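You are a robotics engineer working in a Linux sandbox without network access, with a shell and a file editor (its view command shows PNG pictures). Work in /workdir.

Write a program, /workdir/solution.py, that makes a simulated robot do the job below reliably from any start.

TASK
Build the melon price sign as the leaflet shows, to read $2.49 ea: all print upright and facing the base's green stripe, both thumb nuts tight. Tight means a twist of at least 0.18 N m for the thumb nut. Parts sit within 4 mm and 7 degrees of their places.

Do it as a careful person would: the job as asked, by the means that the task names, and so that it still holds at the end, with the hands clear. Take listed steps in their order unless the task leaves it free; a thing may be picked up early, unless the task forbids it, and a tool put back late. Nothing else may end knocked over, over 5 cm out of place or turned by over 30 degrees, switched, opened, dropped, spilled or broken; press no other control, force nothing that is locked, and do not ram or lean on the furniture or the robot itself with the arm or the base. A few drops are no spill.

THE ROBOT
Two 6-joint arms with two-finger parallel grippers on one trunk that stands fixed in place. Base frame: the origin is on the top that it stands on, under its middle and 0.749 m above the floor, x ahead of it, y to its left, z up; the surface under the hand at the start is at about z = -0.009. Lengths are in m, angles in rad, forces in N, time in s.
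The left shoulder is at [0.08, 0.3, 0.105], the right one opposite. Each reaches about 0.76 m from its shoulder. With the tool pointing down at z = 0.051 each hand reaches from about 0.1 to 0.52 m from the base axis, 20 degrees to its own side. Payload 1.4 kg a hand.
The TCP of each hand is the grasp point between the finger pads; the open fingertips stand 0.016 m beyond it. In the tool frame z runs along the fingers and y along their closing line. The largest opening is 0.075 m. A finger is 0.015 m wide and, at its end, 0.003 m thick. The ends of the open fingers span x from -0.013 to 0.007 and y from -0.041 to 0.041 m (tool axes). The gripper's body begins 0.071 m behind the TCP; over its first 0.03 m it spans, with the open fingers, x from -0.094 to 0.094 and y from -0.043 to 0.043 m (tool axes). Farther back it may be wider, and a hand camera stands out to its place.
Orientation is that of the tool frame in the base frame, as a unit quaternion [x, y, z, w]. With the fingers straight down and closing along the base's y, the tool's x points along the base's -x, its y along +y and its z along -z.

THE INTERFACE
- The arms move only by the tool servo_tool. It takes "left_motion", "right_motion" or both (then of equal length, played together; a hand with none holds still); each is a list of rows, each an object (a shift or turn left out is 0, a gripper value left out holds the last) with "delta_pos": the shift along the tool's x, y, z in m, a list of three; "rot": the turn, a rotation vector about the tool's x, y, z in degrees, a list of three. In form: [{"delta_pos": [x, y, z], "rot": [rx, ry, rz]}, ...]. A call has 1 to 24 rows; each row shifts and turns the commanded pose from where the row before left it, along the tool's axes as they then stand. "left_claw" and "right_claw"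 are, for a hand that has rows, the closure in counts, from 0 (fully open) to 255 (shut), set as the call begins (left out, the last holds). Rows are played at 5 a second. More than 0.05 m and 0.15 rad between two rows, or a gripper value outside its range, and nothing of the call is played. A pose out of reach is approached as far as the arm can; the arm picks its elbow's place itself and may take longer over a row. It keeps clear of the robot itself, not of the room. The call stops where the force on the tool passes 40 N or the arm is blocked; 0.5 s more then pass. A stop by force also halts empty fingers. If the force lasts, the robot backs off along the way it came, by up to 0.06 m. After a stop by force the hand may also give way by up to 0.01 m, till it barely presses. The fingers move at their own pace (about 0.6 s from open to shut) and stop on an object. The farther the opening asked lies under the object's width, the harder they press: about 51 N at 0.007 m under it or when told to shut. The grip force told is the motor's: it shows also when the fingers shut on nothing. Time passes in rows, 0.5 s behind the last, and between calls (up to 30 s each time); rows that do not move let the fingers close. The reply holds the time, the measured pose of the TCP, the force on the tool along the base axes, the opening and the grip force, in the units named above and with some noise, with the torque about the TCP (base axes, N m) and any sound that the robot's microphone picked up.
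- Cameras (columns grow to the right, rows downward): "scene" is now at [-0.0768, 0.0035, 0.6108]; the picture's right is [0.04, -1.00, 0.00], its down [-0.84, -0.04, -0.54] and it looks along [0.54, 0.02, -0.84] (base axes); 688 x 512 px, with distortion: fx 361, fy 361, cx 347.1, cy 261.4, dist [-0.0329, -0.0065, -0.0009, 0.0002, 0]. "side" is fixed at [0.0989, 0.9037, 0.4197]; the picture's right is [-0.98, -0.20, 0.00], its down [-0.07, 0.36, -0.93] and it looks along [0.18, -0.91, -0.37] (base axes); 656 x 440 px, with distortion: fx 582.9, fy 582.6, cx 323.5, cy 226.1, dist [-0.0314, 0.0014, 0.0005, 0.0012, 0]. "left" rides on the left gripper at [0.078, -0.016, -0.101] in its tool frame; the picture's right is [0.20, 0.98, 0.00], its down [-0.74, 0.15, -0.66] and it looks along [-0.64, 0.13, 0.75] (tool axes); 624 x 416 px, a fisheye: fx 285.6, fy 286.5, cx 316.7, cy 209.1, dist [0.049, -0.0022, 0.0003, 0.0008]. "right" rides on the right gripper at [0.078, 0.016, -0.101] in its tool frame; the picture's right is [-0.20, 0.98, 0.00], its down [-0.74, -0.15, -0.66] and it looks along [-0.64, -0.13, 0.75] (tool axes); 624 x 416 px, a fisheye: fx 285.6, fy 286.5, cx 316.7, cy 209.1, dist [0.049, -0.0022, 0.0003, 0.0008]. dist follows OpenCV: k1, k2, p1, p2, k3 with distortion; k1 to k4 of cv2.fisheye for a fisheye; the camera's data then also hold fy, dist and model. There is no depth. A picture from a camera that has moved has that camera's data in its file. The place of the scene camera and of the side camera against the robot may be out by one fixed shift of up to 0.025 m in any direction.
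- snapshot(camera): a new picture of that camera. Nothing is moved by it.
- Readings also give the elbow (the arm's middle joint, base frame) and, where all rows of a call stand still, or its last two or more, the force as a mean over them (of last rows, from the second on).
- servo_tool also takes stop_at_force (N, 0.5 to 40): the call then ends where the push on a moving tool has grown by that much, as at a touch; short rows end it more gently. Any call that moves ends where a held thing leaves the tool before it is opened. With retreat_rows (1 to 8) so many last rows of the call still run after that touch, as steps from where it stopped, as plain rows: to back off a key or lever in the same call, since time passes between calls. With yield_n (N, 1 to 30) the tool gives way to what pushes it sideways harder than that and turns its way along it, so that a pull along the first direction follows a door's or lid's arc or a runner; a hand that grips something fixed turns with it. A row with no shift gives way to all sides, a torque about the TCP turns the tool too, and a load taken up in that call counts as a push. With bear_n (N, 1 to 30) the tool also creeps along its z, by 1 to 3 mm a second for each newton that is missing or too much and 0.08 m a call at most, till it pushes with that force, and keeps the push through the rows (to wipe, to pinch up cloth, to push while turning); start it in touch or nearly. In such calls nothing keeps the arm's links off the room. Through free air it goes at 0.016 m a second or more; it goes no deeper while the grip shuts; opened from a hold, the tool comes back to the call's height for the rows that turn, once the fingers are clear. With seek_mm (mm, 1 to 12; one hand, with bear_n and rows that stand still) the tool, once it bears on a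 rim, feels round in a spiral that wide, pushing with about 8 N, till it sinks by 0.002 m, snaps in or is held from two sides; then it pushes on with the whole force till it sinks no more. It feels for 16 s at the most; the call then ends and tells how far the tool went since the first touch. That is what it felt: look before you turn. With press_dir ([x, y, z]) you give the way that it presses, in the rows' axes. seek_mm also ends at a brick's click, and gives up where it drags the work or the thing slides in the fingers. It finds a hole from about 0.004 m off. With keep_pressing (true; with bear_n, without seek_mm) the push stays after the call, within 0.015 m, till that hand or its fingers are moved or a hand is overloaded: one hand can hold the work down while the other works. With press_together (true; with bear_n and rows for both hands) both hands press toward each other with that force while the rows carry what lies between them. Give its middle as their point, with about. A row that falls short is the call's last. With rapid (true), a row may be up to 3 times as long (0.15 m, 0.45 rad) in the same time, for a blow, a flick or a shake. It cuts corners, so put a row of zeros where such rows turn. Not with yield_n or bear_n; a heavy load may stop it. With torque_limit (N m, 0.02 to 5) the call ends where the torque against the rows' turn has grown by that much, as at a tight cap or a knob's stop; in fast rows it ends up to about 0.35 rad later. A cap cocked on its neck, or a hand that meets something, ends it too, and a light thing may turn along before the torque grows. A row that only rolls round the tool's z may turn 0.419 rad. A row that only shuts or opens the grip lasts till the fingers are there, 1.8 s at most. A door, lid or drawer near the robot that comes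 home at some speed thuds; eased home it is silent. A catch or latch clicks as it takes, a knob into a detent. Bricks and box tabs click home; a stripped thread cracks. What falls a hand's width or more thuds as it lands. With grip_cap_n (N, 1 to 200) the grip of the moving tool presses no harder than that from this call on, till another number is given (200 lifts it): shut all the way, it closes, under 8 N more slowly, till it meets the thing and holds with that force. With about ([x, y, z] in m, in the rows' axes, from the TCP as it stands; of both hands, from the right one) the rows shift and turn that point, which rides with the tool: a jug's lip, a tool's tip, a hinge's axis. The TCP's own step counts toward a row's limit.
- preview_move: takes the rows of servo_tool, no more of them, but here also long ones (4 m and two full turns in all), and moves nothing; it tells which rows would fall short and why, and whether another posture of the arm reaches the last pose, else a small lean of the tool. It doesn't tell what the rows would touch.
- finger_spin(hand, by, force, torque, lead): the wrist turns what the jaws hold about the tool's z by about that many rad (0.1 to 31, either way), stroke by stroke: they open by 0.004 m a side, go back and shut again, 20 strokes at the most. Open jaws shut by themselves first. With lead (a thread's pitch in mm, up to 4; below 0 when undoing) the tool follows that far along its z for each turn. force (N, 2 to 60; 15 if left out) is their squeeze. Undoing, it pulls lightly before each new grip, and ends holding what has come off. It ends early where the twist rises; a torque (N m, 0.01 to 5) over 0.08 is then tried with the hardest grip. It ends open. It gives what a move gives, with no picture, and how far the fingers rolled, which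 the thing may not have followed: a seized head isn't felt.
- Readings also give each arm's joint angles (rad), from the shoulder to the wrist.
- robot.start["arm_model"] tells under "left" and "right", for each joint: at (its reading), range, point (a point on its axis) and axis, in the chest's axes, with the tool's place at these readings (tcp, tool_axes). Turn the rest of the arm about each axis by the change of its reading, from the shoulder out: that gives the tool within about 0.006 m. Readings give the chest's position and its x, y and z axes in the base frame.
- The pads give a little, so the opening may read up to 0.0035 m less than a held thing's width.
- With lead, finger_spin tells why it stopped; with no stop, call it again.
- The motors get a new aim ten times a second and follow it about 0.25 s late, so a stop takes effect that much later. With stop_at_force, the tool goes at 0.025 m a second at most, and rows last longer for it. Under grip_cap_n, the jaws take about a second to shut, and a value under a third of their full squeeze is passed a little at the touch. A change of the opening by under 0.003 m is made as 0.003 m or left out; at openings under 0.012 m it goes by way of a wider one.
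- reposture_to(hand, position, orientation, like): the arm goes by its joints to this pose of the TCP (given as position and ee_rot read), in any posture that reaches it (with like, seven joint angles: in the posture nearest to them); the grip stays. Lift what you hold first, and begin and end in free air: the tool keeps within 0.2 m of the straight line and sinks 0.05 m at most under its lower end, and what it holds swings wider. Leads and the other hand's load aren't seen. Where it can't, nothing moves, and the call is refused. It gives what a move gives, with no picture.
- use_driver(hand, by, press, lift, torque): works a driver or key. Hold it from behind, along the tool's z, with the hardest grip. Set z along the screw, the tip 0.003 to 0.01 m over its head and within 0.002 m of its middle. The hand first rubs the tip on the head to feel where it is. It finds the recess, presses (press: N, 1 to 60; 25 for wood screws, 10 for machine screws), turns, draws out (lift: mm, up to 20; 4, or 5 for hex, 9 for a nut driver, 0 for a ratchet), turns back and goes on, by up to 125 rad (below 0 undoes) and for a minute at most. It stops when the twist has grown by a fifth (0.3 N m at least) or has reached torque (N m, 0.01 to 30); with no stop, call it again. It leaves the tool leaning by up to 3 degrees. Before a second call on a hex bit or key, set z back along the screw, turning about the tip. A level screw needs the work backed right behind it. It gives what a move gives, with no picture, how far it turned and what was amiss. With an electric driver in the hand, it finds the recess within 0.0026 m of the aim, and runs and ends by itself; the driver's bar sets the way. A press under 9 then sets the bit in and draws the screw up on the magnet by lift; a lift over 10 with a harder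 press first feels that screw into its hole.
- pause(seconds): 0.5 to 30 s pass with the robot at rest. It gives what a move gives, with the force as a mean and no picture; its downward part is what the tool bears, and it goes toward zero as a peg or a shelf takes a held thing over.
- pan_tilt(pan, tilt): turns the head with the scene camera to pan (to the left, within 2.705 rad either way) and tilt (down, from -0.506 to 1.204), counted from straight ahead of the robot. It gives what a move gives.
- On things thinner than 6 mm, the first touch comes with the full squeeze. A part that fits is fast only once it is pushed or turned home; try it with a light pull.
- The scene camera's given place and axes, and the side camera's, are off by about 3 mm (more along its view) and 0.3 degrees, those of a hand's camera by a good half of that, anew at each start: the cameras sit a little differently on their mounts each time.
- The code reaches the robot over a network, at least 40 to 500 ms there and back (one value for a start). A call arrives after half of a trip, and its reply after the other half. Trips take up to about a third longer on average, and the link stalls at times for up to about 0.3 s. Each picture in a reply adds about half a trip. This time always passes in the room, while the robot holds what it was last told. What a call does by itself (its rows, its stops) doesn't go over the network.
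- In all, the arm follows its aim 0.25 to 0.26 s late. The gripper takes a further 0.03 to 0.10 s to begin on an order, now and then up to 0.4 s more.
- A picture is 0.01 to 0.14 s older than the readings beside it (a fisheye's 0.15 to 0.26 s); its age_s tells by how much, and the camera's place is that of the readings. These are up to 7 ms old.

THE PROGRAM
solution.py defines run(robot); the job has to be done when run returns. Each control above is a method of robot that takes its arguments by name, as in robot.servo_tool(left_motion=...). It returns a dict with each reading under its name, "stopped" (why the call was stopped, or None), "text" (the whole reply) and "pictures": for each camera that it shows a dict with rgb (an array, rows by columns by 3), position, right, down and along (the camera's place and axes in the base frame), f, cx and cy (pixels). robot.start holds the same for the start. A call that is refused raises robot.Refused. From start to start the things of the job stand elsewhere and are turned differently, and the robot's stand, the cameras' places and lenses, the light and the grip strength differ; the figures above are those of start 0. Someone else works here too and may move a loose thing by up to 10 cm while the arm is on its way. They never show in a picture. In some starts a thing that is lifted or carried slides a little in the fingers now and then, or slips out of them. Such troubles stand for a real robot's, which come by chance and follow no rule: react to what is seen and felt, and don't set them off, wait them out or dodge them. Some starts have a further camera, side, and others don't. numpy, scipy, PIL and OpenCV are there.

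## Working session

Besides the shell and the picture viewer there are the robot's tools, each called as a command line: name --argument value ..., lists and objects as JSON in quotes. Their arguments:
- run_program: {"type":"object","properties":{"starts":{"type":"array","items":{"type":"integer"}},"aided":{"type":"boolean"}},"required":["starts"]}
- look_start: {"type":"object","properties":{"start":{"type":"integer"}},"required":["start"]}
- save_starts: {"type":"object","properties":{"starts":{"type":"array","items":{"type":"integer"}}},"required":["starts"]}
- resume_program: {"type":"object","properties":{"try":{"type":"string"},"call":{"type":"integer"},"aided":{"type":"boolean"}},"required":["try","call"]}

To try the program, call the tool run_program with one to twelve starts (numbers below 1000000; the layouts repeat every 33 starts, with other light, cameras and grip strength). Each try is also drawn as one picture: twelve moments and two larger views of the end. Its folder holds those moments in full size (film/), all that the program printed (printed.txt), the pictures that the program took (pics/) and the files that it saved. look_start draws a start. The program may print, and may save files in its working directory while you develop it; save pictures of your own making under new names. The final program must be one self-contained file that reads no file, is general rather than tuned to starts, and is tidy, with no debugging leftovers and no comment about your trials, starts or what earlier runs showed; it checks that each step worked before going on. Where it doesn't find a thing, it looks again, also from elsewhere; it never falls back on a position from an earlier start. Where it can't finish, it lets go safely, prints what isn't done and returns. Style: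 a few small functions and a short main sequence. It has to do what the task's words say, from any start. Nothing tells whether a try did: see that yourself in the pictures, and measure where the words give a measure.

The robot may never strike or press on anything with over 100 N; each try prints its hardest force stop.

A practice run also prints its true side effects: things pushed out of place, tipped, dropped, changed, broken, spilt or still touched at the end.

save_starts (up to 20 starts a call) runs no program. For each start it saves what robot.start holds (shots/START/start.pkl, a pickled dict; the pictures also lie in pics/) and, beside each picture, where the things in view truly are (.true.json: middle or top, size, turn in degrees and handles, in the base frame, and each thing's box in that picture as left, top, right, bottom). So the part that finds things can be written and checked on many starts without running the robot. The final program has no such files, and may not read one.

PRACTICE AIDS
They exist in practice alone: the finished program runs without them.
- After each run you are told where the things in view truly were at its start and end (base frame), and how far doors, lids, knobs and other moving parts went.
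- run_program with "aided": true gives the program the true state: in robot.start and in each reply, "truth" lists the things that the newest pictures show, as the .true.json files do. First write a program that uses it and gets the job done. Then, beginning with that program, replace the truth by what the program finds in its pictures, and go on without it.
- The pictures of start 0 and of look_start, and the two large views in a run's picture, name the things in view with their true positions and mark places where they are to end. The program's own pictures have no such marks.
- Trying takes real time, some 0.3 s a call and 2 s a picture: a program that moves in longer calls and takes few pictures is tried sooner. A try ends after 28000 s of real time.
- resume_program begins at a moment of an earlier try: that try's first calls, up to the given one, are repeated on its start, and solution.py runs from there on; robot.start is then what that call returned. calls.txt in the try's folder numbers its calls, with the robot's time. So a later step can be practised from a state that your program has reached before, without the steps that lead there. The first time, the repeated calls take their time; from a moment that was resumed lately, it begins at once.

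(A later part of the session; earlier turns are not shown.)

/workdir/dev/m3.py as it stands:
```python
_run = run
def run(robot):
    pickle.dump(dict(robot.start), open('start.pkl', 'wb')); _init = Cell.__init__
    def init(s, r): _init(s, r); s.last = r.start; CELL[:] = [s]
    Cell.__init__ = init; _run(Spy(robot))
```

run_program --starts '[101,104,111,113,115,118,119,120,121,122,123,124]'

```text
start 101: the program ran to its end; ended at 5166 s after 3783 calls; force stops 0; side effects: none; picture: runs/024_start101/film.png
truly, at the start (base frame, m): sign base middle [0.339, -0.183, 0.009], turned -81.0 degrees; nine tile middle [0.226, 0.177, 0.037], turned -101.0 degrees; dollar tile middle [0.216, 0.124, 0.037], turned -101.0 degrees; two tile middle [0.195, 0.018, 0.037], turned -101.0 degrees; each tile middle [0.284, 0.11, 0.069], turned -101.0 degrees; four tile middle [0.274, 0.057, 0.069], turned -101.0 degrees; grooved post middle [0.435, 0.137, 0.085], turned -70.0 degrees; grooved post middle [0.456, 0.081, 0.085], turned -70.0 degrees; origin strip middle [0.174, -0.426, 0.006], turned -113.0 degrees; name panel middle [0.373, -0.544, 0.025], turned -81.0 degrees; cross bar middle [0.486, -0.55, 0.003], turned -72.0 degrees; melon topper middle [0.509, -0.061, 0.034], turned -70.0 degrees; star topper middle [0.48, 0.016, 0.046], turned -70.0 degrees; thumb nut middle [0.449, -0.266, 0.005], turned -50.0 degrees; thumb nut middle [0.175, -0.169, 0.005], turned 71.0 degrees; five tile middle [0.295, 0.163, 0.069], turned -101.0 degrees
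truly, at the end (base frame, m): sign base middle [0.341, -0.183, 0.009], turned -82.0 degrees; nine tile middle [0.347, -0.223, 0.043], turned -83.0 degrees; dollar tile middle [0.331, -0.102, 0.043], turned -82.0 degrees; two tile middle [0.336, -0.142, 0.043], turned -82.0 degrees; each tile middle [0.352, -0.264, 0.043], turned -82.0 degrees; four tile middle [0.341, -0.183, 0.043], turned -83.0 degrees; grooved post middle [0.356, -0.298, 0.085], turned 98.0 degrees; grooved post middle [0.326, -0.068, 0.085], turned -83.0 degrees; origin strip middle [0.342, -0.182, 0.087], turned -82.0 degrees; name panel middle [0.342, -0.182, 0.12], turned -82.0 degrees; cross bar middle [0.341, -0.182, 0.15], turned 98.0 degrees; melon topper middle [0.334, -0.138, 0.169], turned -82.0 degrees; star topper middle [0.16, -0.103, 0.023], turned -14.0 degrees; thumb nut middle [0.357, -0.301, 0.164], turned -120.0 degrees; thumb nut middle [0.326, -0.065, 0.164], turned 1.0 degrees; five tile middle [0.295, 0.163, 0.069], turned -101.0 degrees
star topper: the star topper does not go in
star topper: the star topper does not go in
star topper: the star topper does not go in
star topper: the star topper does not go in
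star topper: the star topper does not go in
star topper: the star topper does not go in
star topper: the star topper does not go in
star topper: the star topper does not go in
star topper: the star topper does not go in
star topper: the star topper is caught on the way to its seat
Not done (the star topper is caught on the way to its seat): star topper

start 104: the program ran to its end; ended at 2514 s after 1945 calls; force stops 0; side effects: none; picture: runs/024_start104/film.png
truly, at the start (base frame, m): sign base middle [0.137, 0.021, 0.003], turned -93.0 degrees; nine tile middle [0.199, 0.401, 0.031], turned -100.0 degrees; dollar tile middle [0.19, 0.348, 0.031], turned -100.0 degrees; two tile middle [0.172, 0.241, 0.031], turned -100.0 degrees; each tile middle [0.259, 0.336, 0.063], turned -100.0 degrees; four tile middle [0.25, 0.283, 0.063], turned -100.0 degrees; grooved post middle [0.381, 0.257, 0.079], turned -87.0 degrees; grooved post middle [0.384, 0.197, 0.079], turned -87.0 degrees; origin strip middle [0.272, -0.203, 0.008], turned -72.0 degrees; name panel middle [0.319, -0.188, 0.018], turned -72.0 degrees; cross bar middle [0.407, -0.244, -0.003], turned -88.0 degrees; melon topper middle [0.391, 0.046, 0.028], turned -87.0 degrees; star topper middle [0.388, 0.128, 0.039], turned -87.0 degrees; thumb nut middle [0.289, 0.082, -0.002], turned -76.0 degrees; thumb nut middle [0.285, -0.383, -0.002], turned 121.0 degrees; three tile middle [0.241, 0.23, 0.063], turned -100.0 degrees
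truly, at the end (base frame, m): sign base middle [0.137, 0.021, 0.003], turned -94.0 degrees; nine tile middle [0.135, -0.02, 0.037], turned -94.0 degrees; dollar tile middle [0.142, 0.103, 0.037], turned -93.0 degrees; two tile middle [0.14, 0.062, 0.037], turned -94.0 degrees; each tile middle [0.132, -0.06, 0.037], turned -94.0 degrees; four tile middle [0.137, 0.021, 0.037], turned -93.0 degrees; grooved post middle [0.13, -0.094, 0.079], turned 85.0 degrees; grooved post middle [0.144, 0.137, 0.079], turned -94.0 degrees; origin strip middle [0.137, 0.021, 0.081], turned -94.0 degrees; name panel middle [0.137, 0.022, 0.113], turned -93.0 degrees; cross bar middle [0.138, 0.02, 0.144], turned 87.0 degrees; melon topper middle [0.14, 0.065, 0.163], turned -93.0 degrees; star topper middle [0.135, -0.025, 0.174], turned -94.0 degrees; thumb nut middle [0.13, -0.097, 0.157], turned 142.0 degrees; thumb nut middle [0.144, 0.14, 0.157], turned -84.0 degrees; three tile middle [0.241, 0.23, 0.063], turned -99.0 degrees
name panel: the name panel did not stay in its place
The sign is built.

start 111: the program ran to its end; ended at 3342 s after 2401 calls; force stops 0; side effects: none; picture: runs/024_start111/film.png
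truly, at the start (base frame, m): sign base middle [0.291, -0.228, 0.006], turned 97.0 degrees; nine tile middle [0.134, 0.13, 0.034], turned -81.0 degrees; dollar tile middle [0.143, 0.077, 0.034], turned -81.0 degrees; two tile middle [0.161, -0.029, 0.034], turned -81.0 degrees; each tile middle [0.212, 0.089, 0.066], turned -81.0 degrees; four tile middle [0.221, 0.035, 0.066], turned -81.0 degrees; grooved post middle [0.351, 0.207, 0.082], turned -77.0 degrees; grooved post middle [0.364, 0.148, 0.082], turned -77.0 degrees; origin strip middle [0.156, -0.477, 0.003], turned -127.0 degrees; name panel middle [0.336, -0.538, 0.021], turned -91.0 degrees; cross bar middle [0.421, -0.517, 0.0], turned 83.0 degrees; melon topper middle [0.398, 0.0, 0.031], turned -77.0 degrees; star topper middle [0.38, 0.08, 0.042], turned -77.0 degrees; thumb nut middle [0.166, -0.319, 0.001], turned 46.0 degrees; thumb nut middle [0.161, -0.25, 0.001], turned 97.0 degrees; leaflet middle [0.625, -0.283, 0.127], turned -100.0 degrees
truly, at the end (base frame, m): sign base middle [0.291, -0.228, 0.006], turned 97.0 degrees; nine tile middle [0.286, -0.188, 0.04], turned 96.0 degrees; dollar tile middle [0.3, -0.31, 0.04], turned 96.0 degrees; two tile middle [0.296, -0.269, 0.04], turned 97.0 degrees; each tile middle [0.281, -0.147, 0.04], turned 97.0 degrees; four tile middle [0.291, -0.228, 0.04], turned 97.0 degrees; grooved post middle [0.277, -0.113, 0.082], turned -85.0 degrees; grooved post middle [0.304, -0.343, 0.082], turned 96.0 degrees; origin strip middle [0.291, -0.228, 0.084], turned 97.0 degrees; name panel middle [0.291, -0.229, 0.116], turned 97.0 degrees; cross bar middle [0.291, -0.229, 0.147], turned -84.0 degrees; melon topper middle [0.296, -0.274, 0.166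], turned 96.0 degrees; star topper middle [0.285, -0.184, 0.177], turned 97.0 degrees; thumb nut middle [0.277, -0.11, 0.16], turned -155.0 degrees; thumb nut middle [0.304, -0.346, 0.16], turned 83.0 degrees; five tile middle [0.204, 0.142, 0.066], turned -81.0 degrees
cross bar: the cross bar is not where it was
melon topper: the melon topper does not go in
melon topper: the melon topper does not go in
The sign is built.

start 113: the program ran to its end; ended at 3168 s after 2215 calls; force stops 0; side effects: none; picture: runs/024_start113/film.png
truly, at the start (base frame, m): sign base middle [0.213, -0.231, 0.007], turned 74.0 degrees; nine tile middle [0.142, 0.154, 0.035], turned -70.0 degrees; dollar tile middle [0.16, 0.103, 0.035], turned -70.0 degrees; two tile middle [0.197, 0.001, 0.035], turned -70.0 degrees; each tile middle [0.226, 0.127, 0.067], turned -70.0 degrees; four tile middle [0.244, 0.076, 0.067], turned -70.0 degrees; grooved post middle [0.419, 0.146, 0.083], turned -89.0 degrees; grooved post middle [0.42, 0.086, 0.083], turned -89.0 degrees; origin strip middle [0.461, -0.357, 0.004], turned 101.0 degrees; name panel middle [0.245, -0.514, 0.022], turned -87.0 degrees; cross bar middle [0.477, -0.616, 0.001], turned 123.0 degrees; melon topper middle [0.422, -0.066, 0.032], turned -89.0 degrees; star topper middle [0.421, 0.016, 0.043], turned -89.0 degrees; thumb nut middle [0.402, -0.36, 0.002], turned 94.0 degrees; thumb nut middle [0.506, -0.038, 0.002], turned 21.0 degrees; five tile middle [0.208, 0.178, 0.067], turned -70.0 degrees
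truly, at the end (base frame, m): sign base middle [0.213, -0.231, 0.007], turned 74.0 degrees; nine tile middle [0.224, -0.192, 0.041], turned 74.0 degrees; dollar tile middle [0.191, -0.309, 0.041], turned 74.0 degrees; two tile middle [0.202, -0.27, 0.041], turned 74.0 degrees; each tile middle [0.236, -0.152, 0.041], turned 75.0 degrees; four tile middle [0.213, -0.231, 0.041], turned 74.0 degrees; grooved post middle [0.244, -0.119, 0.083], turned -106.0 degrees; grooved post middle [0.183, -0.342, 0.083], turned 74.0 degrees; origin strip middle [0.214, -0.231, 0.085], turned 75.0 degrees; name panel middle [0.214, -0.231, 0.117], turned 74.0 degrees; cross bar middle [0.212, -0.23, 0.148], turned -105.0 degrees; melon topper middle [0.2, -0.274, 0.167], turned 73.0 degrees; star topper middle [0.225, -0.187, 0.178], turned 75.0 degrees; thumb nut middle [0.182, -0.345, 0.161], turned 61.0 degrees; thumb nut middle [0.245, -0.117, 0.161], turned 49.0 degrees; five tile middle [0.207, 0.178, 0.067], turned -70.0 degrees
The sign is built.

start 115: the program ran to its end; ended at 4530 s after 3653 calls; force stops 0; side effects: none; picture: runs/024_start115/film.png
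truly, at the start (base frame, m): sign base middle [0.279, -0.222, 0.003], turned -87.0 degrees; nine tile middle [0.092, 0.137, 0.031], turned -69.0 degrees; dollar tile middle [0.11, 0.086, 0.031], turned -69.0 degrees; two tile middle [0.148, -0.015, 0.031], turned -69.0 degrees; each tile middle [0.176, 0.111, 0.063], turned -69.0 degrees; four tile middle [0.195, 0.06, 0.063], turned -69.0 degrees; grooved post middle [0.381, 0.171, 0.079], turned -82.0 degrees; grooved post middle [0.39, 0.112, 0.079], turned -82.0 degrees; origin strip middle [0.219, -0.525, 0.008], turned -113.0 degrees; name panel middle [0.265, -0.544, 0.019], turned -113.0 degrees; cross bar middle [0.433, -0.637, -0.003], turned -98.0 degrees; melon topper middle [0.412, -0.038, 0.028], turned -82.0 degrees; star topper middle [0.4, 0.043, 0.04], turned -82.0 degrees; thumb nut middle [0.19, -0.362, -0.001], turned -127.0 degrees; thumb nut middle [0.154, -0.217, -0.001], turned 132.0 degrees; leaflet middle [0.605, -0.284, 0.124], turned -92.0 degrees
truly, at the end (base frame, m): sign base middle [0.28, -0.222, 0.003], turned -88.0 degrees; nine tile middle [0.282, -0.263, 0.037], turned -88.0 degrees; dollar tile middle [0.278, -0.14, 0.037], turned -88.0 degrees; two tile middle [0.279, -0.181, 0.037], turned -88.0 degrees; each tile middle [0.283, -0.304, 0.037], turned -88.0 degrees; four tile middle [0.281, -0.222, 0.037], turned -88.0 degrees; grooved post middle [0.276, -0.106, 0.079], turned -88.0 degrees; grooved post middle [0.284, -0.338, 0.079], turned 92.0 degrees; origin strip middle [0.281, -0.221, 0.081], turned -88.0 degrees; name panel middle [0.281, -0.221, 0.114], turned -88.0 degrees; cross bar middle [0.281, -0.22, 0.144], turned 92.0 degrees; melon topper middle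 [0.278, -0.175, 0.163], turned -88.0 degrees; star topper middle [0.614, 0.33, -0.007], turned -21.0 degrees; thumb nut middle [0.276, -0.103, 0.158], turned -25.0 degrees; thumb nut middle [0.284, -0.341, 0.158], turned 137.0 degrees; five tile middle [0.157, 0.161, 0.063], turned -69.0 degrees
star topper: the star topper is caught on the way to its seat
star topper: the star topper does not go in
star topper: the star topper does not go in
star topper: the star topper is caught on the way to its seat
star topper: the star topper does not go in
star topper: the star topper does not go in
star topper: the star topper does not go in
star topper: the left arm is held back
star topper: the star topper does not go in
star topper: stopped in row 4 (left hand): the held thing left the tool; the commanded pose is now the measured one
Not done (stopped in row 4 (left hand): the held thing left the tool; the commanded pose is now the measured one): star topper

start 118: the program ran to its end; ended at 85 s after 46 calls; force stops 0; side effects: none; picture: runs/024_start118/film.png
truly, at the start (base frame, m): sign base middle [0.283, 0.163, 0.003], turned -84.0 degrees; nine tile middle [0.223, 0.562, 0.031], turned -110.0 degrees; dollar tile middle [0.205, 0.511, 0.031], turned -110.0 degrees; two tile middle [0.169, 0.409, 0.031], turned -110.0 degrees; each tile middle [0.271, 0.487, 0.063], turned -110.0 degrees; four tile middle [0.253, 0.436, 0.063], turned -110.0 degrees; grooved post middle [0.442, 0.495, 0.079], turned -81.0 degrees; grooved post middle [0.451, 0.435, 0.079], turned -81.0 degrees; origin strip middle [0.108, 0.008, 0.0], turned -92.0 degrees; name panel middle [0.351, -0.157, 0.019], turned -85.0 degrees; cross bar middle [0.496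, -0.086, -0.003], turned -88.0 degrees; melon topper middle [0.474, 0.285, 0.028], turned -81.0 degrees; star topper middle [0.462, 0.366, 0.04], turned -81.0 degrees; thumb nut middle [0.378, 0.184, -0.001], turned -98.0 degrees; thumb nut middle [0.178, 0.218, -0.001], turned -6.0 degrees; five tile middle [0.289, 0.538, 0.063], turned -110.0 degrees
truly, at the end (base frame, m): sign base middle [0.283, 0.163, 0.003], turned -84.0 degrees; nine tile middle [0.223, 0.562, 0.031], turned -110.0 degrees; dollar tile middle [0.205, 0.511, 0.031], turned -110.0 degrees; two tile middle [0.169, 0.409, 0.031], turned -110.0 degrees; each tile middle [0.271, 0.487, 0.063], turned -110.0 degrees; four tile middle [0.253, 0.436, 0.063], turned -110.0 degrees; grooved post middle [0.442, 0.495, 0.079], turned -81.0 degrees; grooved post middle [0.451, 0.435, 0.079], turned -81.0 degrees; origin strip middle [0.108, 0.008, 0.0], turned -92.0 degrees; name panel middle [0.351, -0.157, 0.019], turned -85.0 degrees; cross bar middle [0.496, -0.086, -0.003], turned -88.0 degrees; melon topper middle [0.474, 0.285, 0.028], turned -81.0 degrees; star topper middle [0.462, 0.366, 0.04], turned -81.0 degrees; thumb nut middle [0.378, 0.184, -0.001], turned -98.0 degrees; thumb nut middle [0.178, 0.218, -0.001], turned -6.0 degrees; three tile middle [0.235, 0.385, 0.063], turned -110.0 degrees
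Not done (the right arm is held back): the whole sign

start 119: the program ran to its end; ended at 2408 s after 1740 calls; force stops 0; side effects: none; picture: runs/024_start119/film.png
truly, at the start (base frame, m): sign base middle [0.293, -0.047, 0.007], turned -104.0 degrees; nine tile middle [0.196, 0.352, 0.035], turned -77.0 degrees; dollar tile middle [0.208, 0.299, 0.035], turned -77.0 degrees; two tile middle [0.232, 0.194, 0.035], turned -77.0 degrees; each tile middle [0.276, 0.315, 0.067], turned -77.0 degrees; four tile middle [0.288, 0.262, 0.067], turned -77.0 degrees; grooved post middle [0.445, 0.318, 0.083], turned -88.0 degrees; grooved post middle [0.447, 0.258, 0.083], turned -88.0 degrees; origin strip middle [0.449, -0.247, 0.004], turned 104.0 degrees; name panel middle [0.259, -0.404, 0.022], turned -108.0 degrees; cross bar middle [0.364, -0.41, 0.001], turned -95.0 degrees; melon topper middle [0.451, 0.106, 0.032], turned -88.0 degrees; star topper middle [0.449, 0.188, 0.043], turned -88.0 degrees; thumb nut middle [0.158, 0.043, 0.002], turned -63.0 degrees; thumb nut middle [0.149, -0.102, 0.002], turned -176.0 degrees; three tile middle [0.3, 0.209, 0.067], turned -77.0 degrees
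truly, at the end (base frame, m): sign base middle [0.293, -0.047, 0.007], turned -104.0 degrees; nine tile middle [0.284, -0.087, 0.041], turned -104.0 degrees; dollar tile middle [0.313, 0.032, 0.041], turned -104.0 degrees; two tile middle [0.303, -0.007, 0.041], turned -104.0 degrees; each tile middle [0.274, -0.127, 0.041], turned -103.0 degrees; four tile middle [0.293, -0.047, 0.041], turned -104.0 degrees; grooved post middle [0.266, -0.16, 0.083], turned 75.0 degrees; grooved post middle [0.321, 0.066, 0.083], turned -105.0 degrees; origin strip middle [0.293, -0.047, 0.085], turned -104.0 degrees; name panel middle [0.293, -0.047, 0.117], turned -104.0 degrees; cross bar middle [0.293, -0.046, 0.148], turned 76.0 degrees; melon topper middle [0.303, -0.002, 0.167], turned -103.0 degrees; star topper middle [0.282, -0.09, 0.178], turned -104.0 degrees; thumb nut middle [0.265, -0.163, 0.161], turned 174.0 degrees; thumb nut middle [0.322, 0.068, 0.161], turned 102.0 degrees; five tile middle [0.265, 0.367, 0.067], turned -77.0 degrees
The sign is built.

start 120: the program ran to its end; ended at 3533 s after 2971 calls; force stops 0; side effects: none; picture: runs/024_start120/film.png
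truly, at the start (base frame, m): sign base middle [0.286, -0.206, 0.003], turned -92.0 degrees; nine tile middle [0.127, 0.151, 0.031], turned -65.0 degrees; dollar tile middle [0.15, 0.102, 0.031], turned -65.0 degrees; two tile middle [0.195, 0.004, 0.031], turned -65.0 degrees; each tile middle [0.213, 0.131, 0.063], turned -65.0 degrees; four tile middle [0.236, 0.082, 0.063], turned -65.0 degrees; grooved post middle [0.477, 0.106, 0.079], turned -89.0 degrees; grooved post middle [0.477, 0.046, 0.079], turned -89.0 degrees; origin strip middle [0.129, -0.489, 0.008], turned -113.0 degrees; name panel middle [0.175, -0.509, 0.018], turned -113.0 degrees; cross bar middle [0.417, -0.536, -0.003], turned 53.0 degrees; melon topper middle [0.479, -0.106, 0.028], turned -89.0 degrees; star topper middle [0.478, -0.024, 0.039], turned -89.0 degrees; thumb nut middle [0.397, -0.17, -0.002], turned -38.0 degrees; thumb nut middle [0.186, -0.179, -0.002], turned -166.0 degrees; five tile middle [0.191, 0.18, 0.063], turned -65.0 degrees
truly, at the end (base frame, m): sign base middle [0.286, -0.205, 0.003], turned -92.0 degrees; nine tile middle [0.285, -0.246, 0.037], turned -93.0 degrees; dollar tile middle [0.289, -0.124, 0.037], turned -92.0 degrees; two tile middle [0.288, -0.165, 0.037], turned -92.0 degrees; each tile middle [0.283, -0.287, 0.037], turned -92.0 degrees; four tile middle [0.286, -0.206, 0.037], turned -93.0 degrees; grooved post middle [0.29, -0.09, 0.079], turned -92.0 degrees; grooved post middle [0.282, -0.322, 0.079], turned 88.0 degrees; origin strip middle [0.286, -0.205, 0.081], turned -92.0 degrees; name panel middle [0.287, -0.205, 0.113], turned -92.0 degrees; cross bar middle [0.288, -0.205, 0.144], turned 88.0 degrees; melon topper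 middle [0.289, -0.16, 0.163], turned -92.0 degrees; star topper middle [0.145, -0.117, 0.016], turned -139.0 degrees; thumb nut middle [0.282, -0.325, 0.157], turned -4.0 degrees; thumb nut middle [0.291, -0.087, 0.157], turned -155.0 degrees; panel holder middle [0.153, -0.495, -0.002], turned -113.0 degrees
cross bar: the cross bar is not where it was
star topper: no grasp for the star topper
star topper: the star topper does not go in
star topper: the star topper is caught on the way to its seat
star topper: the left arm is held back
star topper: the star topper is caught on the way to its seat
star topper: the star topper is caught on the way to its seat
star topper: the left arm is held back
star topper: the star topper does not go in
star topper: the star topper is caught on the way to its seat
star topper: the left arm is held back
Not done (the left arm is held back): star topper

start 121: the program ran to its end; ended at 3461 s after 2284 calls; force stops 0; side effects: none; picture: runs/024_start121/film.png
truly, at the start (base frame, m): sign base middle [0.373, 0.03, 0.006], turned -178.0 degrees; nine tile middle [0.221, 0.343, 0.034], turned -100.0 degrees; dollar tile middle [0.212, 0.29, 0.034], turned -100.0 degrees; two tile middle [0.193, 0.183, 0.034], turned -100.0 degrees; each tile middle [0.281, 0.277, 0.066], turned -100.0 degrees; four tile middle [0.271, 0.224, 0.066], turned -100.0 degrees; grooved post middle [0.409, 0.339, 0.082], turned -79.0 degrees; grooved post middle [0.421, 0.281, 0.082], turned -79.0 degrees; origin strip middle [0.517, -0.212, 0.003], turned 90.0 degrees; name panel middle [0.279, -0.251, 0.022], turned -111.0 degrees; cross bar middle [0.381, -0.225, 0.0], turned 99.0 degrees; melon topper middle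 [0.451, 0.132, 0.031], turned -79.0 degrees; star topper middle [0.435, 0.212, 0.043], turned -79.0 degrees; thumb nut middle [0.309, -0.107, 0.002], turned -157.0 degrees; thumb nut middle [0.25, -0.104, 0.002], turned -33.0 degrees; five tile middle [0.29, 0.331, 0.066], turned -100.0 degrees
truly, at the end (base frame, m): sign base middle [0.373, 0.03, 0.006], turned -178.0 degrees; nine tile middle [0.332, 0.028, 0.04], turned -178.0 degrees; dollar tile middle [0.455, 0.032, 0.04], turned -178.0 degrees; two tile middle [0.414, 0.031, 0.04], turned -178.0 degrees; each tile middle [0.291, 0.027, 0.04], turned -178.0 degrees; four tile middle [0.373, 0.029, 0.04], turned -178.0 degrees; grooved post middle [0.257, 0.024, 0.082], turned 1.0 degrees; grooved post middle [0.489, 0.032, 0.082], turned -178.0 degrees; origin strip middle [0.372, 0.028, 0.084], turned -178.0 degrees; name panel middle [0.396, 0.08, 0.018], turned 174.0 degrees; cross bar middle [0.374, 0.027, 0.147], turned 2.0 degrees; melon topper middle [0.419, 0.028, 0.166], turned -178.0 degrees; star topper middle [0.329, 0.027, 0.178], turned -178.0 degrees; thumb nut middle [0.492, 0.031, 0.161], turned 156.0 degrees; thumb nut middle [0.254, 0.023, 0.161], turned 28.0 degrees; five tile middle [0.29, 0.331, 0.066], turned -100.0 degrees
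name panel: the name panel sticks
name panel: the name panel sticks
name panel: the name panel is caught on the way to its seat
nut 1: the nut 1 is not between the fingers
The sign is built.

start 122: the program ran to its end; ended at 74 s after 46 calls; force stops 0; side effects: none; picture: runs/024_start122/film.png
truly, at the start (base frame, m): sign base middle [0.199, 0.191, 0.003], turned -87.0 degrees; nine tile middle [0.306, 0.557, 0.031], turned -98.0 degrees; dollar tile middle [0.298, 0.504, 0.031], turned -98.0 degrees; two tile middle [0.283, 0.397, 0.031], turned -98.0 degrees; each tile middle [0.368, 0.494, 0.063], turned -98.0 degrees; four tile middle [0.36, 0.441, 0.063], turned -98.0 degrees; grooved post middle [0.506, 0.399, 0.079], turned -102.0 degrees; grooved post middle [0.494, 0.341, 0.079], turned -102.0 degrees; origin strip middle [0.136, -0.147, 0.0], turned 115.0 degrees; name panel middle [0.333, -0.098, 0.018], turned -91.0 degrees; cross bar middle [0.407, -0.092, -0.003], turned -93.0 degrees; melon topper middle [0.463, 0.192, 0.028], turned -102.0 degrees; star topper middle [0.48, 0.272, 0.039], turned -102.0 degrees; thumb nut middle [0.138, 0.001, -0.002], turned 22.0 degrees; thumb nut middle [0.466, -0.045, -0.002], turned -31.0 degrees; five tile middle [0.375, 0.548, 0.063], turned -98.0 degrees
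truly, at the end (base frame, m): sign base middle [0.199, 0.191, 0.003], turned -87.0 degrees; nine tile middle [0.306, 0.557, 0.031], turned -98.0 degrees; dollar tile middle [0.298, 0.504, 0.031], turned -98.0 degrees; two tile middle [0.283, 0.397, 0.031], turned -98.0 degrees; each tile middle [0.368, 0.494, 0.063], turned -98.0 degrees; four tile middle [0.36, 0.441, 0.063], turned -98.0 degrees; grooved post middle [0.506, 0.399, 0.079], turned -102.0 degrees; grooved post middle [0.494, 0.341, 0.079], turned -102.0 degrees; origin strip middle [0.136, -0.147, 0.0], turned 115.0 degrees; name panel middle [0.333, -0.098, 0.018], turned -91.0 degrees; cross bar middle [0.407, -0.092, -0.003], turned -93.0 degrees; melon topper middle [0.463, 0.192, 0.028], turned -102.0 degrees; star topper middle [0.48, 0.272, 0.039], turned -102.0 degrees; thumb nut middle [0.138, 0.001, -0.002], turned 22.0 degrees; thumb nut middle [0.466, -0.045, -0.002], turned -31.0 degrees; three tile middle [0.353, 0.387, 0.063], turned -98.0 degrees
Not done (the right arm is held back): the whole sign

start 123: the simulator could not run this start; take another

start 124: the simulator could not run this start; take another
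```

```bash
cd /workdir && ls && wc -l src/*.py dev/hooks.py dev/m3.py && ls runs | tail -15
```

```text
dev
ed
lg
mk.sh
nut
pics
runs
shots
solution.py
src
start0
view
   119 src/a_geom.py
   150 src/b_shapes.py
   266 src/c_belief.py
   309 src/d_vision.py
   177 src/e_motion.py
   193 src/f_plan.py
   368 src/g_find.py
   524 src/h_task.py
    74 dev/hooks.py
     5 dev/m3.py
  2185 total
023_start113
023_start114
023_start115
023_start116
023_start117
024_start101
024_start104
024_start111
024_start113
024_start115
024_start118
024_start119
024_start120
024_start121
024_start122
```

```bash
cd /workdir && cat src/a_geom.py src/c_belief.py
```

```text
import collections
import itertools

import cv2
import numpy as np
from scipy.spatial.transform import Rotation

# ---------------------------------------------------------------- geometry

PI, MM = np.pi, .001
norm = np.linalg.norm
inv = np.linalg.inv


def shift(x=0., y=0., z=0.):
    """Translation as a 4x4 pose; like the other helpers it takes arrays too."""
    p = np.stack(np.broadcast_arrays(x, y, z), -1)
    T = np.tile(np.eye(4), p.shape[:-1] + (1, 1))
    T[..., :3, 3] = p
    return T


def turn(axis, angle):
    """Rotation about the axis 'x', 'y' or 'z' as a 4x4 pose."""
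    i, j = {'x': (1, 2), 'y': (2, 0), 'z': (0, 1)}[axis]
    T = np.tile(np.eye(4), np.shape(angle) + (1, 1))
    T[..., i, i] = T[..., j, j] = np.cos(angle)
    T[..., j, i] = np.sin(angle)
    T[..., i, j] = -T[..., j, i]
    return T


def twist(d):
    """Pose from a shift and a rotation vector."""
    T = np.eye(4)
    T[:3, 3], T[:3, :3] = d[:3], cv2.Rodrigues(np.array(d[3:], float))[0]
    return T


def untwist(T):
    return np.r_[T[:3, 3], Rotation.from_matrix(T[:3, :3]).as_rotvec()]


def adjoint(T):
    """Carries small twists from the frame T into the frame that T is given in."""
    A = np.zeros((6, 6))
    x, y, z = T[:3, 3]
    A[:3, :3] = A[3:, 3:] = T[:3, :3]
    A[:3, 3:] = np.array([[0, -z, y], [z, 0, -x], [-y, x, 0]]) @ T[:3, :3]
    return A


def apply(T, points):
    return points @ np.swapaxes(T[..., :3, :3], -1, -2) + T[..., None, :3, 3]


# ---------------------------------------------------------------- arm kinematics

SIDE = {'left': 1, 'right': -1}
DOWN = np.diag([-1., 1, -1, 1])
PAD = shift(z=.009)
AXES = [2, 1, 1, 1, 0, 2]
LOW = np.array([-2.5, -1.5, .3, -1.53, -1.53, -2.06])
HIGH = np.array([2.5, 2.03, 3.03, 1.535, 1.53, 2.06])


def links(hand, q):
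    """Frames of the six links and of the tool for joint angles q."""
    T = [shift(.06, .3 * SIDE[hand], .064) @ turn('z', q[..., 0])]
    for step in (shift(.02, 0, .041) @ turn('y', q[..., 1]),
                 shift(z=.264) @ turn('y', q[..., 2] - PI / 2),
                 shift(.245, 0, .06) @ turn('y', q[..., 3] - PI / 2),
                 shift(z=-.074) @ turn('x', q[..., 4]),
                 shift(z=-.035) @ turn('z', q[..., 5]),
                 shift(-.044, 0, -.1313) @ DOWN):
        T.append(T[-1] @ step)
    return T


def joints_for(hand, T):
    """Joint angles that put the tool at T; out of reach they lie beyond the limits."""
    wrist = (T @ [-.044, 0, -.1663, 1])[..., :3] - [.06, .3 * SIDE[hand], .105]
    pan = np.arctan2(wrist[..., 1], wrist[..., 0])
    M = turn('z', -pan) @ T @ DOWN
    pitch = np.arctan2(M[..., 0, 2], M[..., 2, 2])
    r = np.hypot(wrist[..., 0], wrist[..., 1]) - .02 + .074 * np.sin(pitch)
    z = wrist[..., 2] + .074 * np.cos(pitch)
    upper, fore = .264, np.hypot(.245, .06)
    bend = np.arccos(np.clip((r * r + z * z - upper ** 2 - fore ** 2) / (2 * upper * fore), -1, 1))
    shoulder = np.arctan2(r, z) - np.arctan2(fore * np.sin(bend), upper + fore * np.cos(bend))
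    elbow = bend + np.arctan2(.06, .245)
    return np.stack([pan, shoulder, elbow, pitch + PI - shoulder - elbow,
                     -np.arcsin(np.clip(M[..., 1, 2], -1, 1)),
                     np.arctan2(M[..., 1, 0], M[..., 1, 1])], -1)


def jacobian(frames, centre):
    """The twist of the tool about a centre per radian of each joint."""
    axes = np.stack([T[..., :3, k] for T, k in zip(frames, AXES)], -2)
    levers = centre[..., None, :] - np.stack([T[..., :3, 3] for T in frames[:6]], -2)
    return np.swapaxes(np.concatenate([np.cross(axes, levers), axes], -1), -1, -2)


def joints_per_shift(hand, q):
    """Joint changes that shift the tool along x, y and z, as far as the arm isn't stretched that way."""
    frames = links(hand, q)
    J = jacobian(frames, frames[-1][..., :3, 3])
    return np.linalg.solve(np.swapaxes(J, -1, -2) @ J + .025 ** 2 * np.eye(6), np.swapaxes(J[..., :3, :], -1, -2))


def wrist_radius(q):
    """How far the wrist is in front of the arm's upright axis; near it the arm can't be steered."""
    fore = q[..., 1] + q[..., 2]
    return .02 + .264 * np.sin(q[..., 1]) + .245 * np.sin(fore) - .06 * np.cos(fore) + .074 * np.sin(fore + q[..., 3])


def slack(q):
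    """How far the joints are from their nearest limit, and from postures in which the arm can't be steered."""
    return np.min([(q - LOW).min(-1), (HIGH - q).min(-1), q[..., 2] - .5, 8 * (wrist_radius(q) - .05)], 0)


# ---------------------------------------------------------------- what is where

class Setback(Exception):
    """A step did not work out and may be tried again."""


class Astray(Setback):
    """Something is not where it was thought to be."""


class Belief:
    """One Gaussian over all uncertain numbers: arm calibration, lenses, poses of things."""

    def __init__(self):
        self.mean, self.cov = np.zeros(0), np.zeros((0, 0))

    def add(self, sigma):
        at = np.arange(len(sigma)) + len(self.mean)
        self.mean, self.cov = np.pad(self.mean, (0, len(at))), np.pad(self.cov, (0, len(at)))
        self.blur(at, np.diag(sigma))
        return at

    def root(self):
        return np.linalg.cholesky(self.cov + 1e-13 * np.eye(len(self.cov)))

    def blur(self, at, noise, keep=1.):
        """Lets the numbers fade to the share keep and adds the columns of noise as new doubt."""
        scale = np.ones(len(self.mean))
        scale[at] = keep
        self.mean, self.cov = self.mean * scale, self.cov * np.outer(scale, scale)
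        self.cov[np.ix_(at, at)] += noise @ noise.T


def doubt(shifts, turns, frame=np.eye(4)):
    """Pose noise in mm and degrees along the axes of a frame."""
    return adjoint(frame) * np.r_[np.multiply(shifts, [MM] * 3), np.multiply(turns, [PI / 180] * 3)]


class Frame:
    """An uncertain pose that rides on its parent."""

    def __init__(self, belief, parent, local, noise):
        self.belief, self.at = belief, belief.add([0] * 6)
        self.attach(parent, local, noise)

    def attach(self, parent, local, noise):
        self.parent, self.rest = parent, local
        self.belief.blur(self.at, noise, keep=0)

    def loosen(self, noise):
        self.belief.blur(self.at, noise)

    def local(self):
        return self.rest @ twist(self.belief.mean[self.at])

    def pose(self):
        return self.parent.pose() @ self.local() if self.parent else self.local()

    def sway(self):
        """The twist of this frame in the room per unit of each uncertain number."""
        J = self.parent.sway() if self.parent else np.zeros((6, len(self.belief.mean)))
        J[:, self.at] = adjoint(self.pose())
        return J


class Thing(Frame):
    def __init__(self, cell, name, shape, parent, local, noise):
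        super().__init__(cell.belief, parent, local, noise)
        self.cell, self.name, self.shape = cell, name, shape
        self.homes, self.fallen, self.unread = [], False, (-1, 1) * (shape is BASE)
        cell.things[name] = self

    def root(self):
        """The thing on the table or in a hand that carries this one."""
        return self.parent.root() if isinstance(self.parent, Thing) else self

    def lost(self):
        return self.middle()[2] < -1

    def middle(self):
        return (self.pose() @ [0, 0, self.shape.size[2] / 2, 1])[:3]

    def reverse(self, axis):
        """Takes the thing to be turned by half a turn about its middle."""
        T = shift(z=self.shape.size[2] / 2) @ turn(axis, PI) @ shift(z=-self.shape.size[2] / 2)
        self.attach(self.parent, self.local() @ T, adjoint(T) @ self.belief.root()[self.at])

    def drift(self, mm, degrees, pose=None, askew=False):
        """Doubt about a thing that may have been pushed along the table, or may even lie askew."""
        size, middle = self.shape.size, shift(z=self.shape.size[2] / 2)
        if askew:
            return doubt(.7 * mm, np.degrees(mm * MM / np.sqrt(size @ size - size ** 2)), middle)
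        middle[:3, :3] = (self.pose() if pose is None else pose)[:3, :3].T
        return doubt([mm, mm, 0], [0, 0, max(degrees, mm * self.fallen * .06 / size.max())], middle)

    def slide(self, mm, degrees):
        """Doubt about a held thing that may have slid and turned between the pads."""
        by_edges = self.shape.size[1] < .01 and abs(self.local()[1, 1]) < .5
        return doubt([mm, mm / 20, mm], degrees * np.array([.3, 3, .3] if by_edges else [.1, 1, .1]), inv(self.local()) @ PAD)

    def play(self):
        """Doubt about a part that sits loosely in its seat, or in its holder."""
        if self.shape.size[0] > .1:
            return doubt([.7, .7, .2], [3 if self.root().shape is PANEL_HOLDER else .2 if self.shape is BAR else .5, .1, .2])
        return doubt([.4, .4, .1], [3 if self.shape.size[1] < .01 else .4, .4, 1.5])

    def solids(self):
        """Its boxes as (pose, half size)."""
        boxes = self.shape.boxes
        return list(zip(self.pose() @ shift(*boxes[:, :3].T), boxes[:, 3:]))


MASSES = np.array([[0, 0, 0, 0], [0, 0, .13, 1.24], [.12, 0, .055, .85], [.05, 0, -.055, .46],
                   [0, 0, 0, .35], [-.005, 0, -.04, .5]])
OFFSET = np.array([.005, .008, .009, .05, .04, .055])
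LEVERS = np.array([[0, 0, 0, .24, 0, 0], [0, 0, 0, 0, -.166, .044], [0] * 6])
WOBBLE = np.array([.0015, .0007, .0008, .0015, .0018, .002])
PLAY = np.array([.0027, .0002, 0, .0015, .0025, .0005])
SAG = np.array([0, .001, .0012, .008, .012, 0])
FRICTION = np.radians([.2, .5, .38, .3, .27, .28])
STILL = {'delta_pos': [0, 0, 0]}


class Arm:
    """One arm: its readings, its commanded pose, and the errors between readings and truth."""

    def __init__(self, cell, hand):
        self.cell, self.hand, belief, start = cell, hand, cell.belief, cell.robot.start
        self.foot = shift(.06, .3 * SIDE[hand])
        self.stand = Frame(belief, None, self.foot @ turn('y', -.015), doubt(1.5, [.25, .4, .2]))
        self.at = belief.add(np.r_[np.zeros(6), WOBBLE, PLAY / 2, SAG / 2, .005, .005, .003])
        belief.blur(np.r_[self.at[:6], self.at[24:]], np.r_[np.eye(6), LEVERS] * OFFSET)
        belief.mean[self.at[12:24]] = np.r_[PLAY, SAG]
        self.q, self.lash, self.bias = np.zeros((3, 6))
        self.read(start)
        self.aim, self.aim_doubt = links(hand, self.q)[-1], np.zeros((6, 6))
        self.camera = Frame(belief, self, inv(self.aim) @ camera_pose(start['pictures'][hand]),
                            doubt([1.3, 1.3, 2], .2))
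        self.lens = belief.add([.003, .8, .8])

    def read(self, reply):
        a, s = reply[self.hand + '_joint angles'], SIDE[self.hand]
        frames = links(self.hand, np.array([-s * a[0], a[1], a[3], a[4], s * (a[5] - PI / 2), s * a[6]]))
        frames[-1][:3, 3] = reply[self.hand + '_position']
        step = joints_for(self.hand, frames[-1]) - self.q
        self.q = self.q + step
        self.opening = reply[self.hand + '_grip_width']
        self.torque = np.array(reply[self.hand + '_wrist_torque'])
        self.lash = np.clip(self.lash - step / .003, -1, 1)
        centres = np.array([apply(T, m[:3])[0] for T, m in zip(frames, MASSES)])
        load = np.array([np.cross(MASSES[j:, 3] @ (centres[j:] - frames[j][:3, 3]), -9.8 * UP)
                         @ frames[j][:3, AXES[j]] for j in range(6)])
        self.bend = np.hstack([np.eye(6), np.eye(6), np.diag(np.clip(40 * load + self.lash, -1, 1)), np.diag(load)])
        self.wobble(min(1, norm(step) / .5))

    def wobble(self, share):
        """A move renews this share of the errors that differ from one posture to the next."""
        self.cell.belief.blur(self.at[6:12], np.diag(WOBBLE) * (share + .2 * (share > .002)) ** .5, (1 - share) ** .5)

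    def miss(self, q):
        """What the true joint angles have over the readings q."""
        errors = self.cell.belief.mean[self.at]
        return self.bend @ errors[:24] + joints_per_shift(self.hand, q) @ errors[24:]

    def frames(self, q):
        """True link frames at the readings q."""
        root = self.stand.pose() @ inv(self.foot)
        return [root @ T for T in links(self.hand, q + self.miss(q))]

    def joints(self, T):
        """Readings at which the tool truly is at T; out of reach the elbow's is that of a straight arm."""
        q = true = joints_for(self.hand, self.foot @ inv(self.stand.pose()) @ T)
        for _ in range(2 if q.size > 200 else 5):
            q = true - self.miss(q)
        return np.where(true[..., 2:3] > .4, q, true)

    def pose(self):
        return self.frames(self.q)[-1]

    def sway(self):
        J = self.stand.sway()
        J[:, self.at] = jacobian(self.frames(self.q), np.zeros(3)) @ np.c_[self.bend, joints_per_shift(self.hand, self.q)]
        return J

    def balls(self, q, opening):
        """Groups of (centres in the room, radii)."""
        frames = self.frames(q)
        return [(apply(frames[link], balls[:, :3]), balls[:, 3]) for link, balls in arm_balls(self.hand, opening)]

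    def other(self):
        return next(arm for arm in self.cell.arms if arm is not self)

    def held(self):
        return next((thing for thing in self.cell.things.values() if thing.parent is self), None)

    def play(self, rows, **options):
        """Runs rows; tells whether they were all played in full."""
        for i in range(0, len(rows), 24):
            reply = self.cell.robot.servo_tool(**{self.hand + '_motion': rows[i:i + 24]}, **options)
            self.cell.read(reply)
            if reply['stopped'] or 'out of reach' in reply['text']:
                self.aim = links(self.hand, self.q - FRICTION * self.lash * (not reply['stopped']))[-1]
                if reply['stopped'] and 'torque' not in reply['stopped']:
                    self.other().aim = links(self.other().hand, self.other().q)[-1]
                    raise Setback(reply['stopped'])
                return False
        return True

    def drive(self, path, pace=1., **options):
        """Commands straight joint moves through the points of a path; tells whether they were played in full."""
        rows, here = [], self.q
        for goal in path:
            begin = joints_for(self.hand, self.aim)
            probe = links(self.hand, np.linspace(begin, goal, 9))[-1]
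            steps = np.array([untwist(step) for step in inv(probe[:-1]) @ probe[1:]])
            count = 8 * max(norm(steps[:, :3], axis=1).max() / .04, norm(steps[:, 3:], axis=1).max() / .14) / pace
            for T in links(self.hand, np.linspace(begin, goal, int(count) + 2)[1:])[-1]:
                step, self.aim = untwist(inv(self.aim) @ T), T
                rows.append({'delta_pos': step[:3].tolist(), 'rot': np.degrees(step[3:]).tolist()})
            rows += [STILL] * int(count * pace > 1)
        played = self.play(rows, **options)
        lag = untwist(inv(self.aim) @ links(self.hand, self.q)[-1])
        if norm(lag[:3]) > .03 or norm(lag[3:]) > .2:
            if path[-1] is not here:
                self.drive([self.q])
            self.aim = links(self.hand, self.q)[-1] if path[-1] is here else self.aim
            raise Setback(f'the {self.hand} arm is held back')
        return played

    def trim_aim(self):
        """Corrects the commanded pose, which the robot never tells, by where the arm has come to rest in free air."""
        frames = links(self.hand, self.q)
        H, noise = inv(jacobian(frames, np.zeros(3))), doubt(1, .12, frames[-1])
        spread = self.aim_doubt + noise @ noise.T
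        gain = spread @ H.T @ inv(H @ spread @ H.T + .008 ** 2 * np.eye(6))
        self.aim = twist(gain @ (self.q - FRICTION * self.lash / 2 - joints_for(self.hand, self.aim))) @ self.aim
        self.aim_doubt = spread - gain @ H @ spread

    def grip(self, opening, wait=2):
        self.play([STILL] * wait, **{self.hand + '_claw': int(np.clip(round(255 * (1 - opening / .075)), 0, 255))})


class Cell:
    """The robot and all that is known of the table in front of it."""

    def __init__(self, robot):
        self.robot, self.belief, self.things = robot, Belief(), {}
        self.random = np.random.default_rng(0)
        self.table = Frame(self.belief, None, shift(z=-.006), doubt([0, 0, 4], 0))
        self.arms = [Arm(self, hand) for hand in SIDE]

    def read(self, reply):
        for arm in self.arms:
            arm.read(reply)

    def solids(self, spared):
        """Boxes of the table, the arms' foot plates and all things but the spared ones."""
        return ([(self.table.pose() @ shift(z=-.1), np.array([2, 2, .1]))]
                + [(arm.foot @ shift(z=-.008), np.array([.04, .1, .01])) for arm in self.arms]
                + [solid for thing in self.things.values() if thing not in spared for solid in thing.solids()])

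    def load_of(self, thing):
        """The thing, followed by all that it carries."""
        return [thing] + [part for other in self.things.values() if other.parent is thing for part in self.load_of(other)]
```

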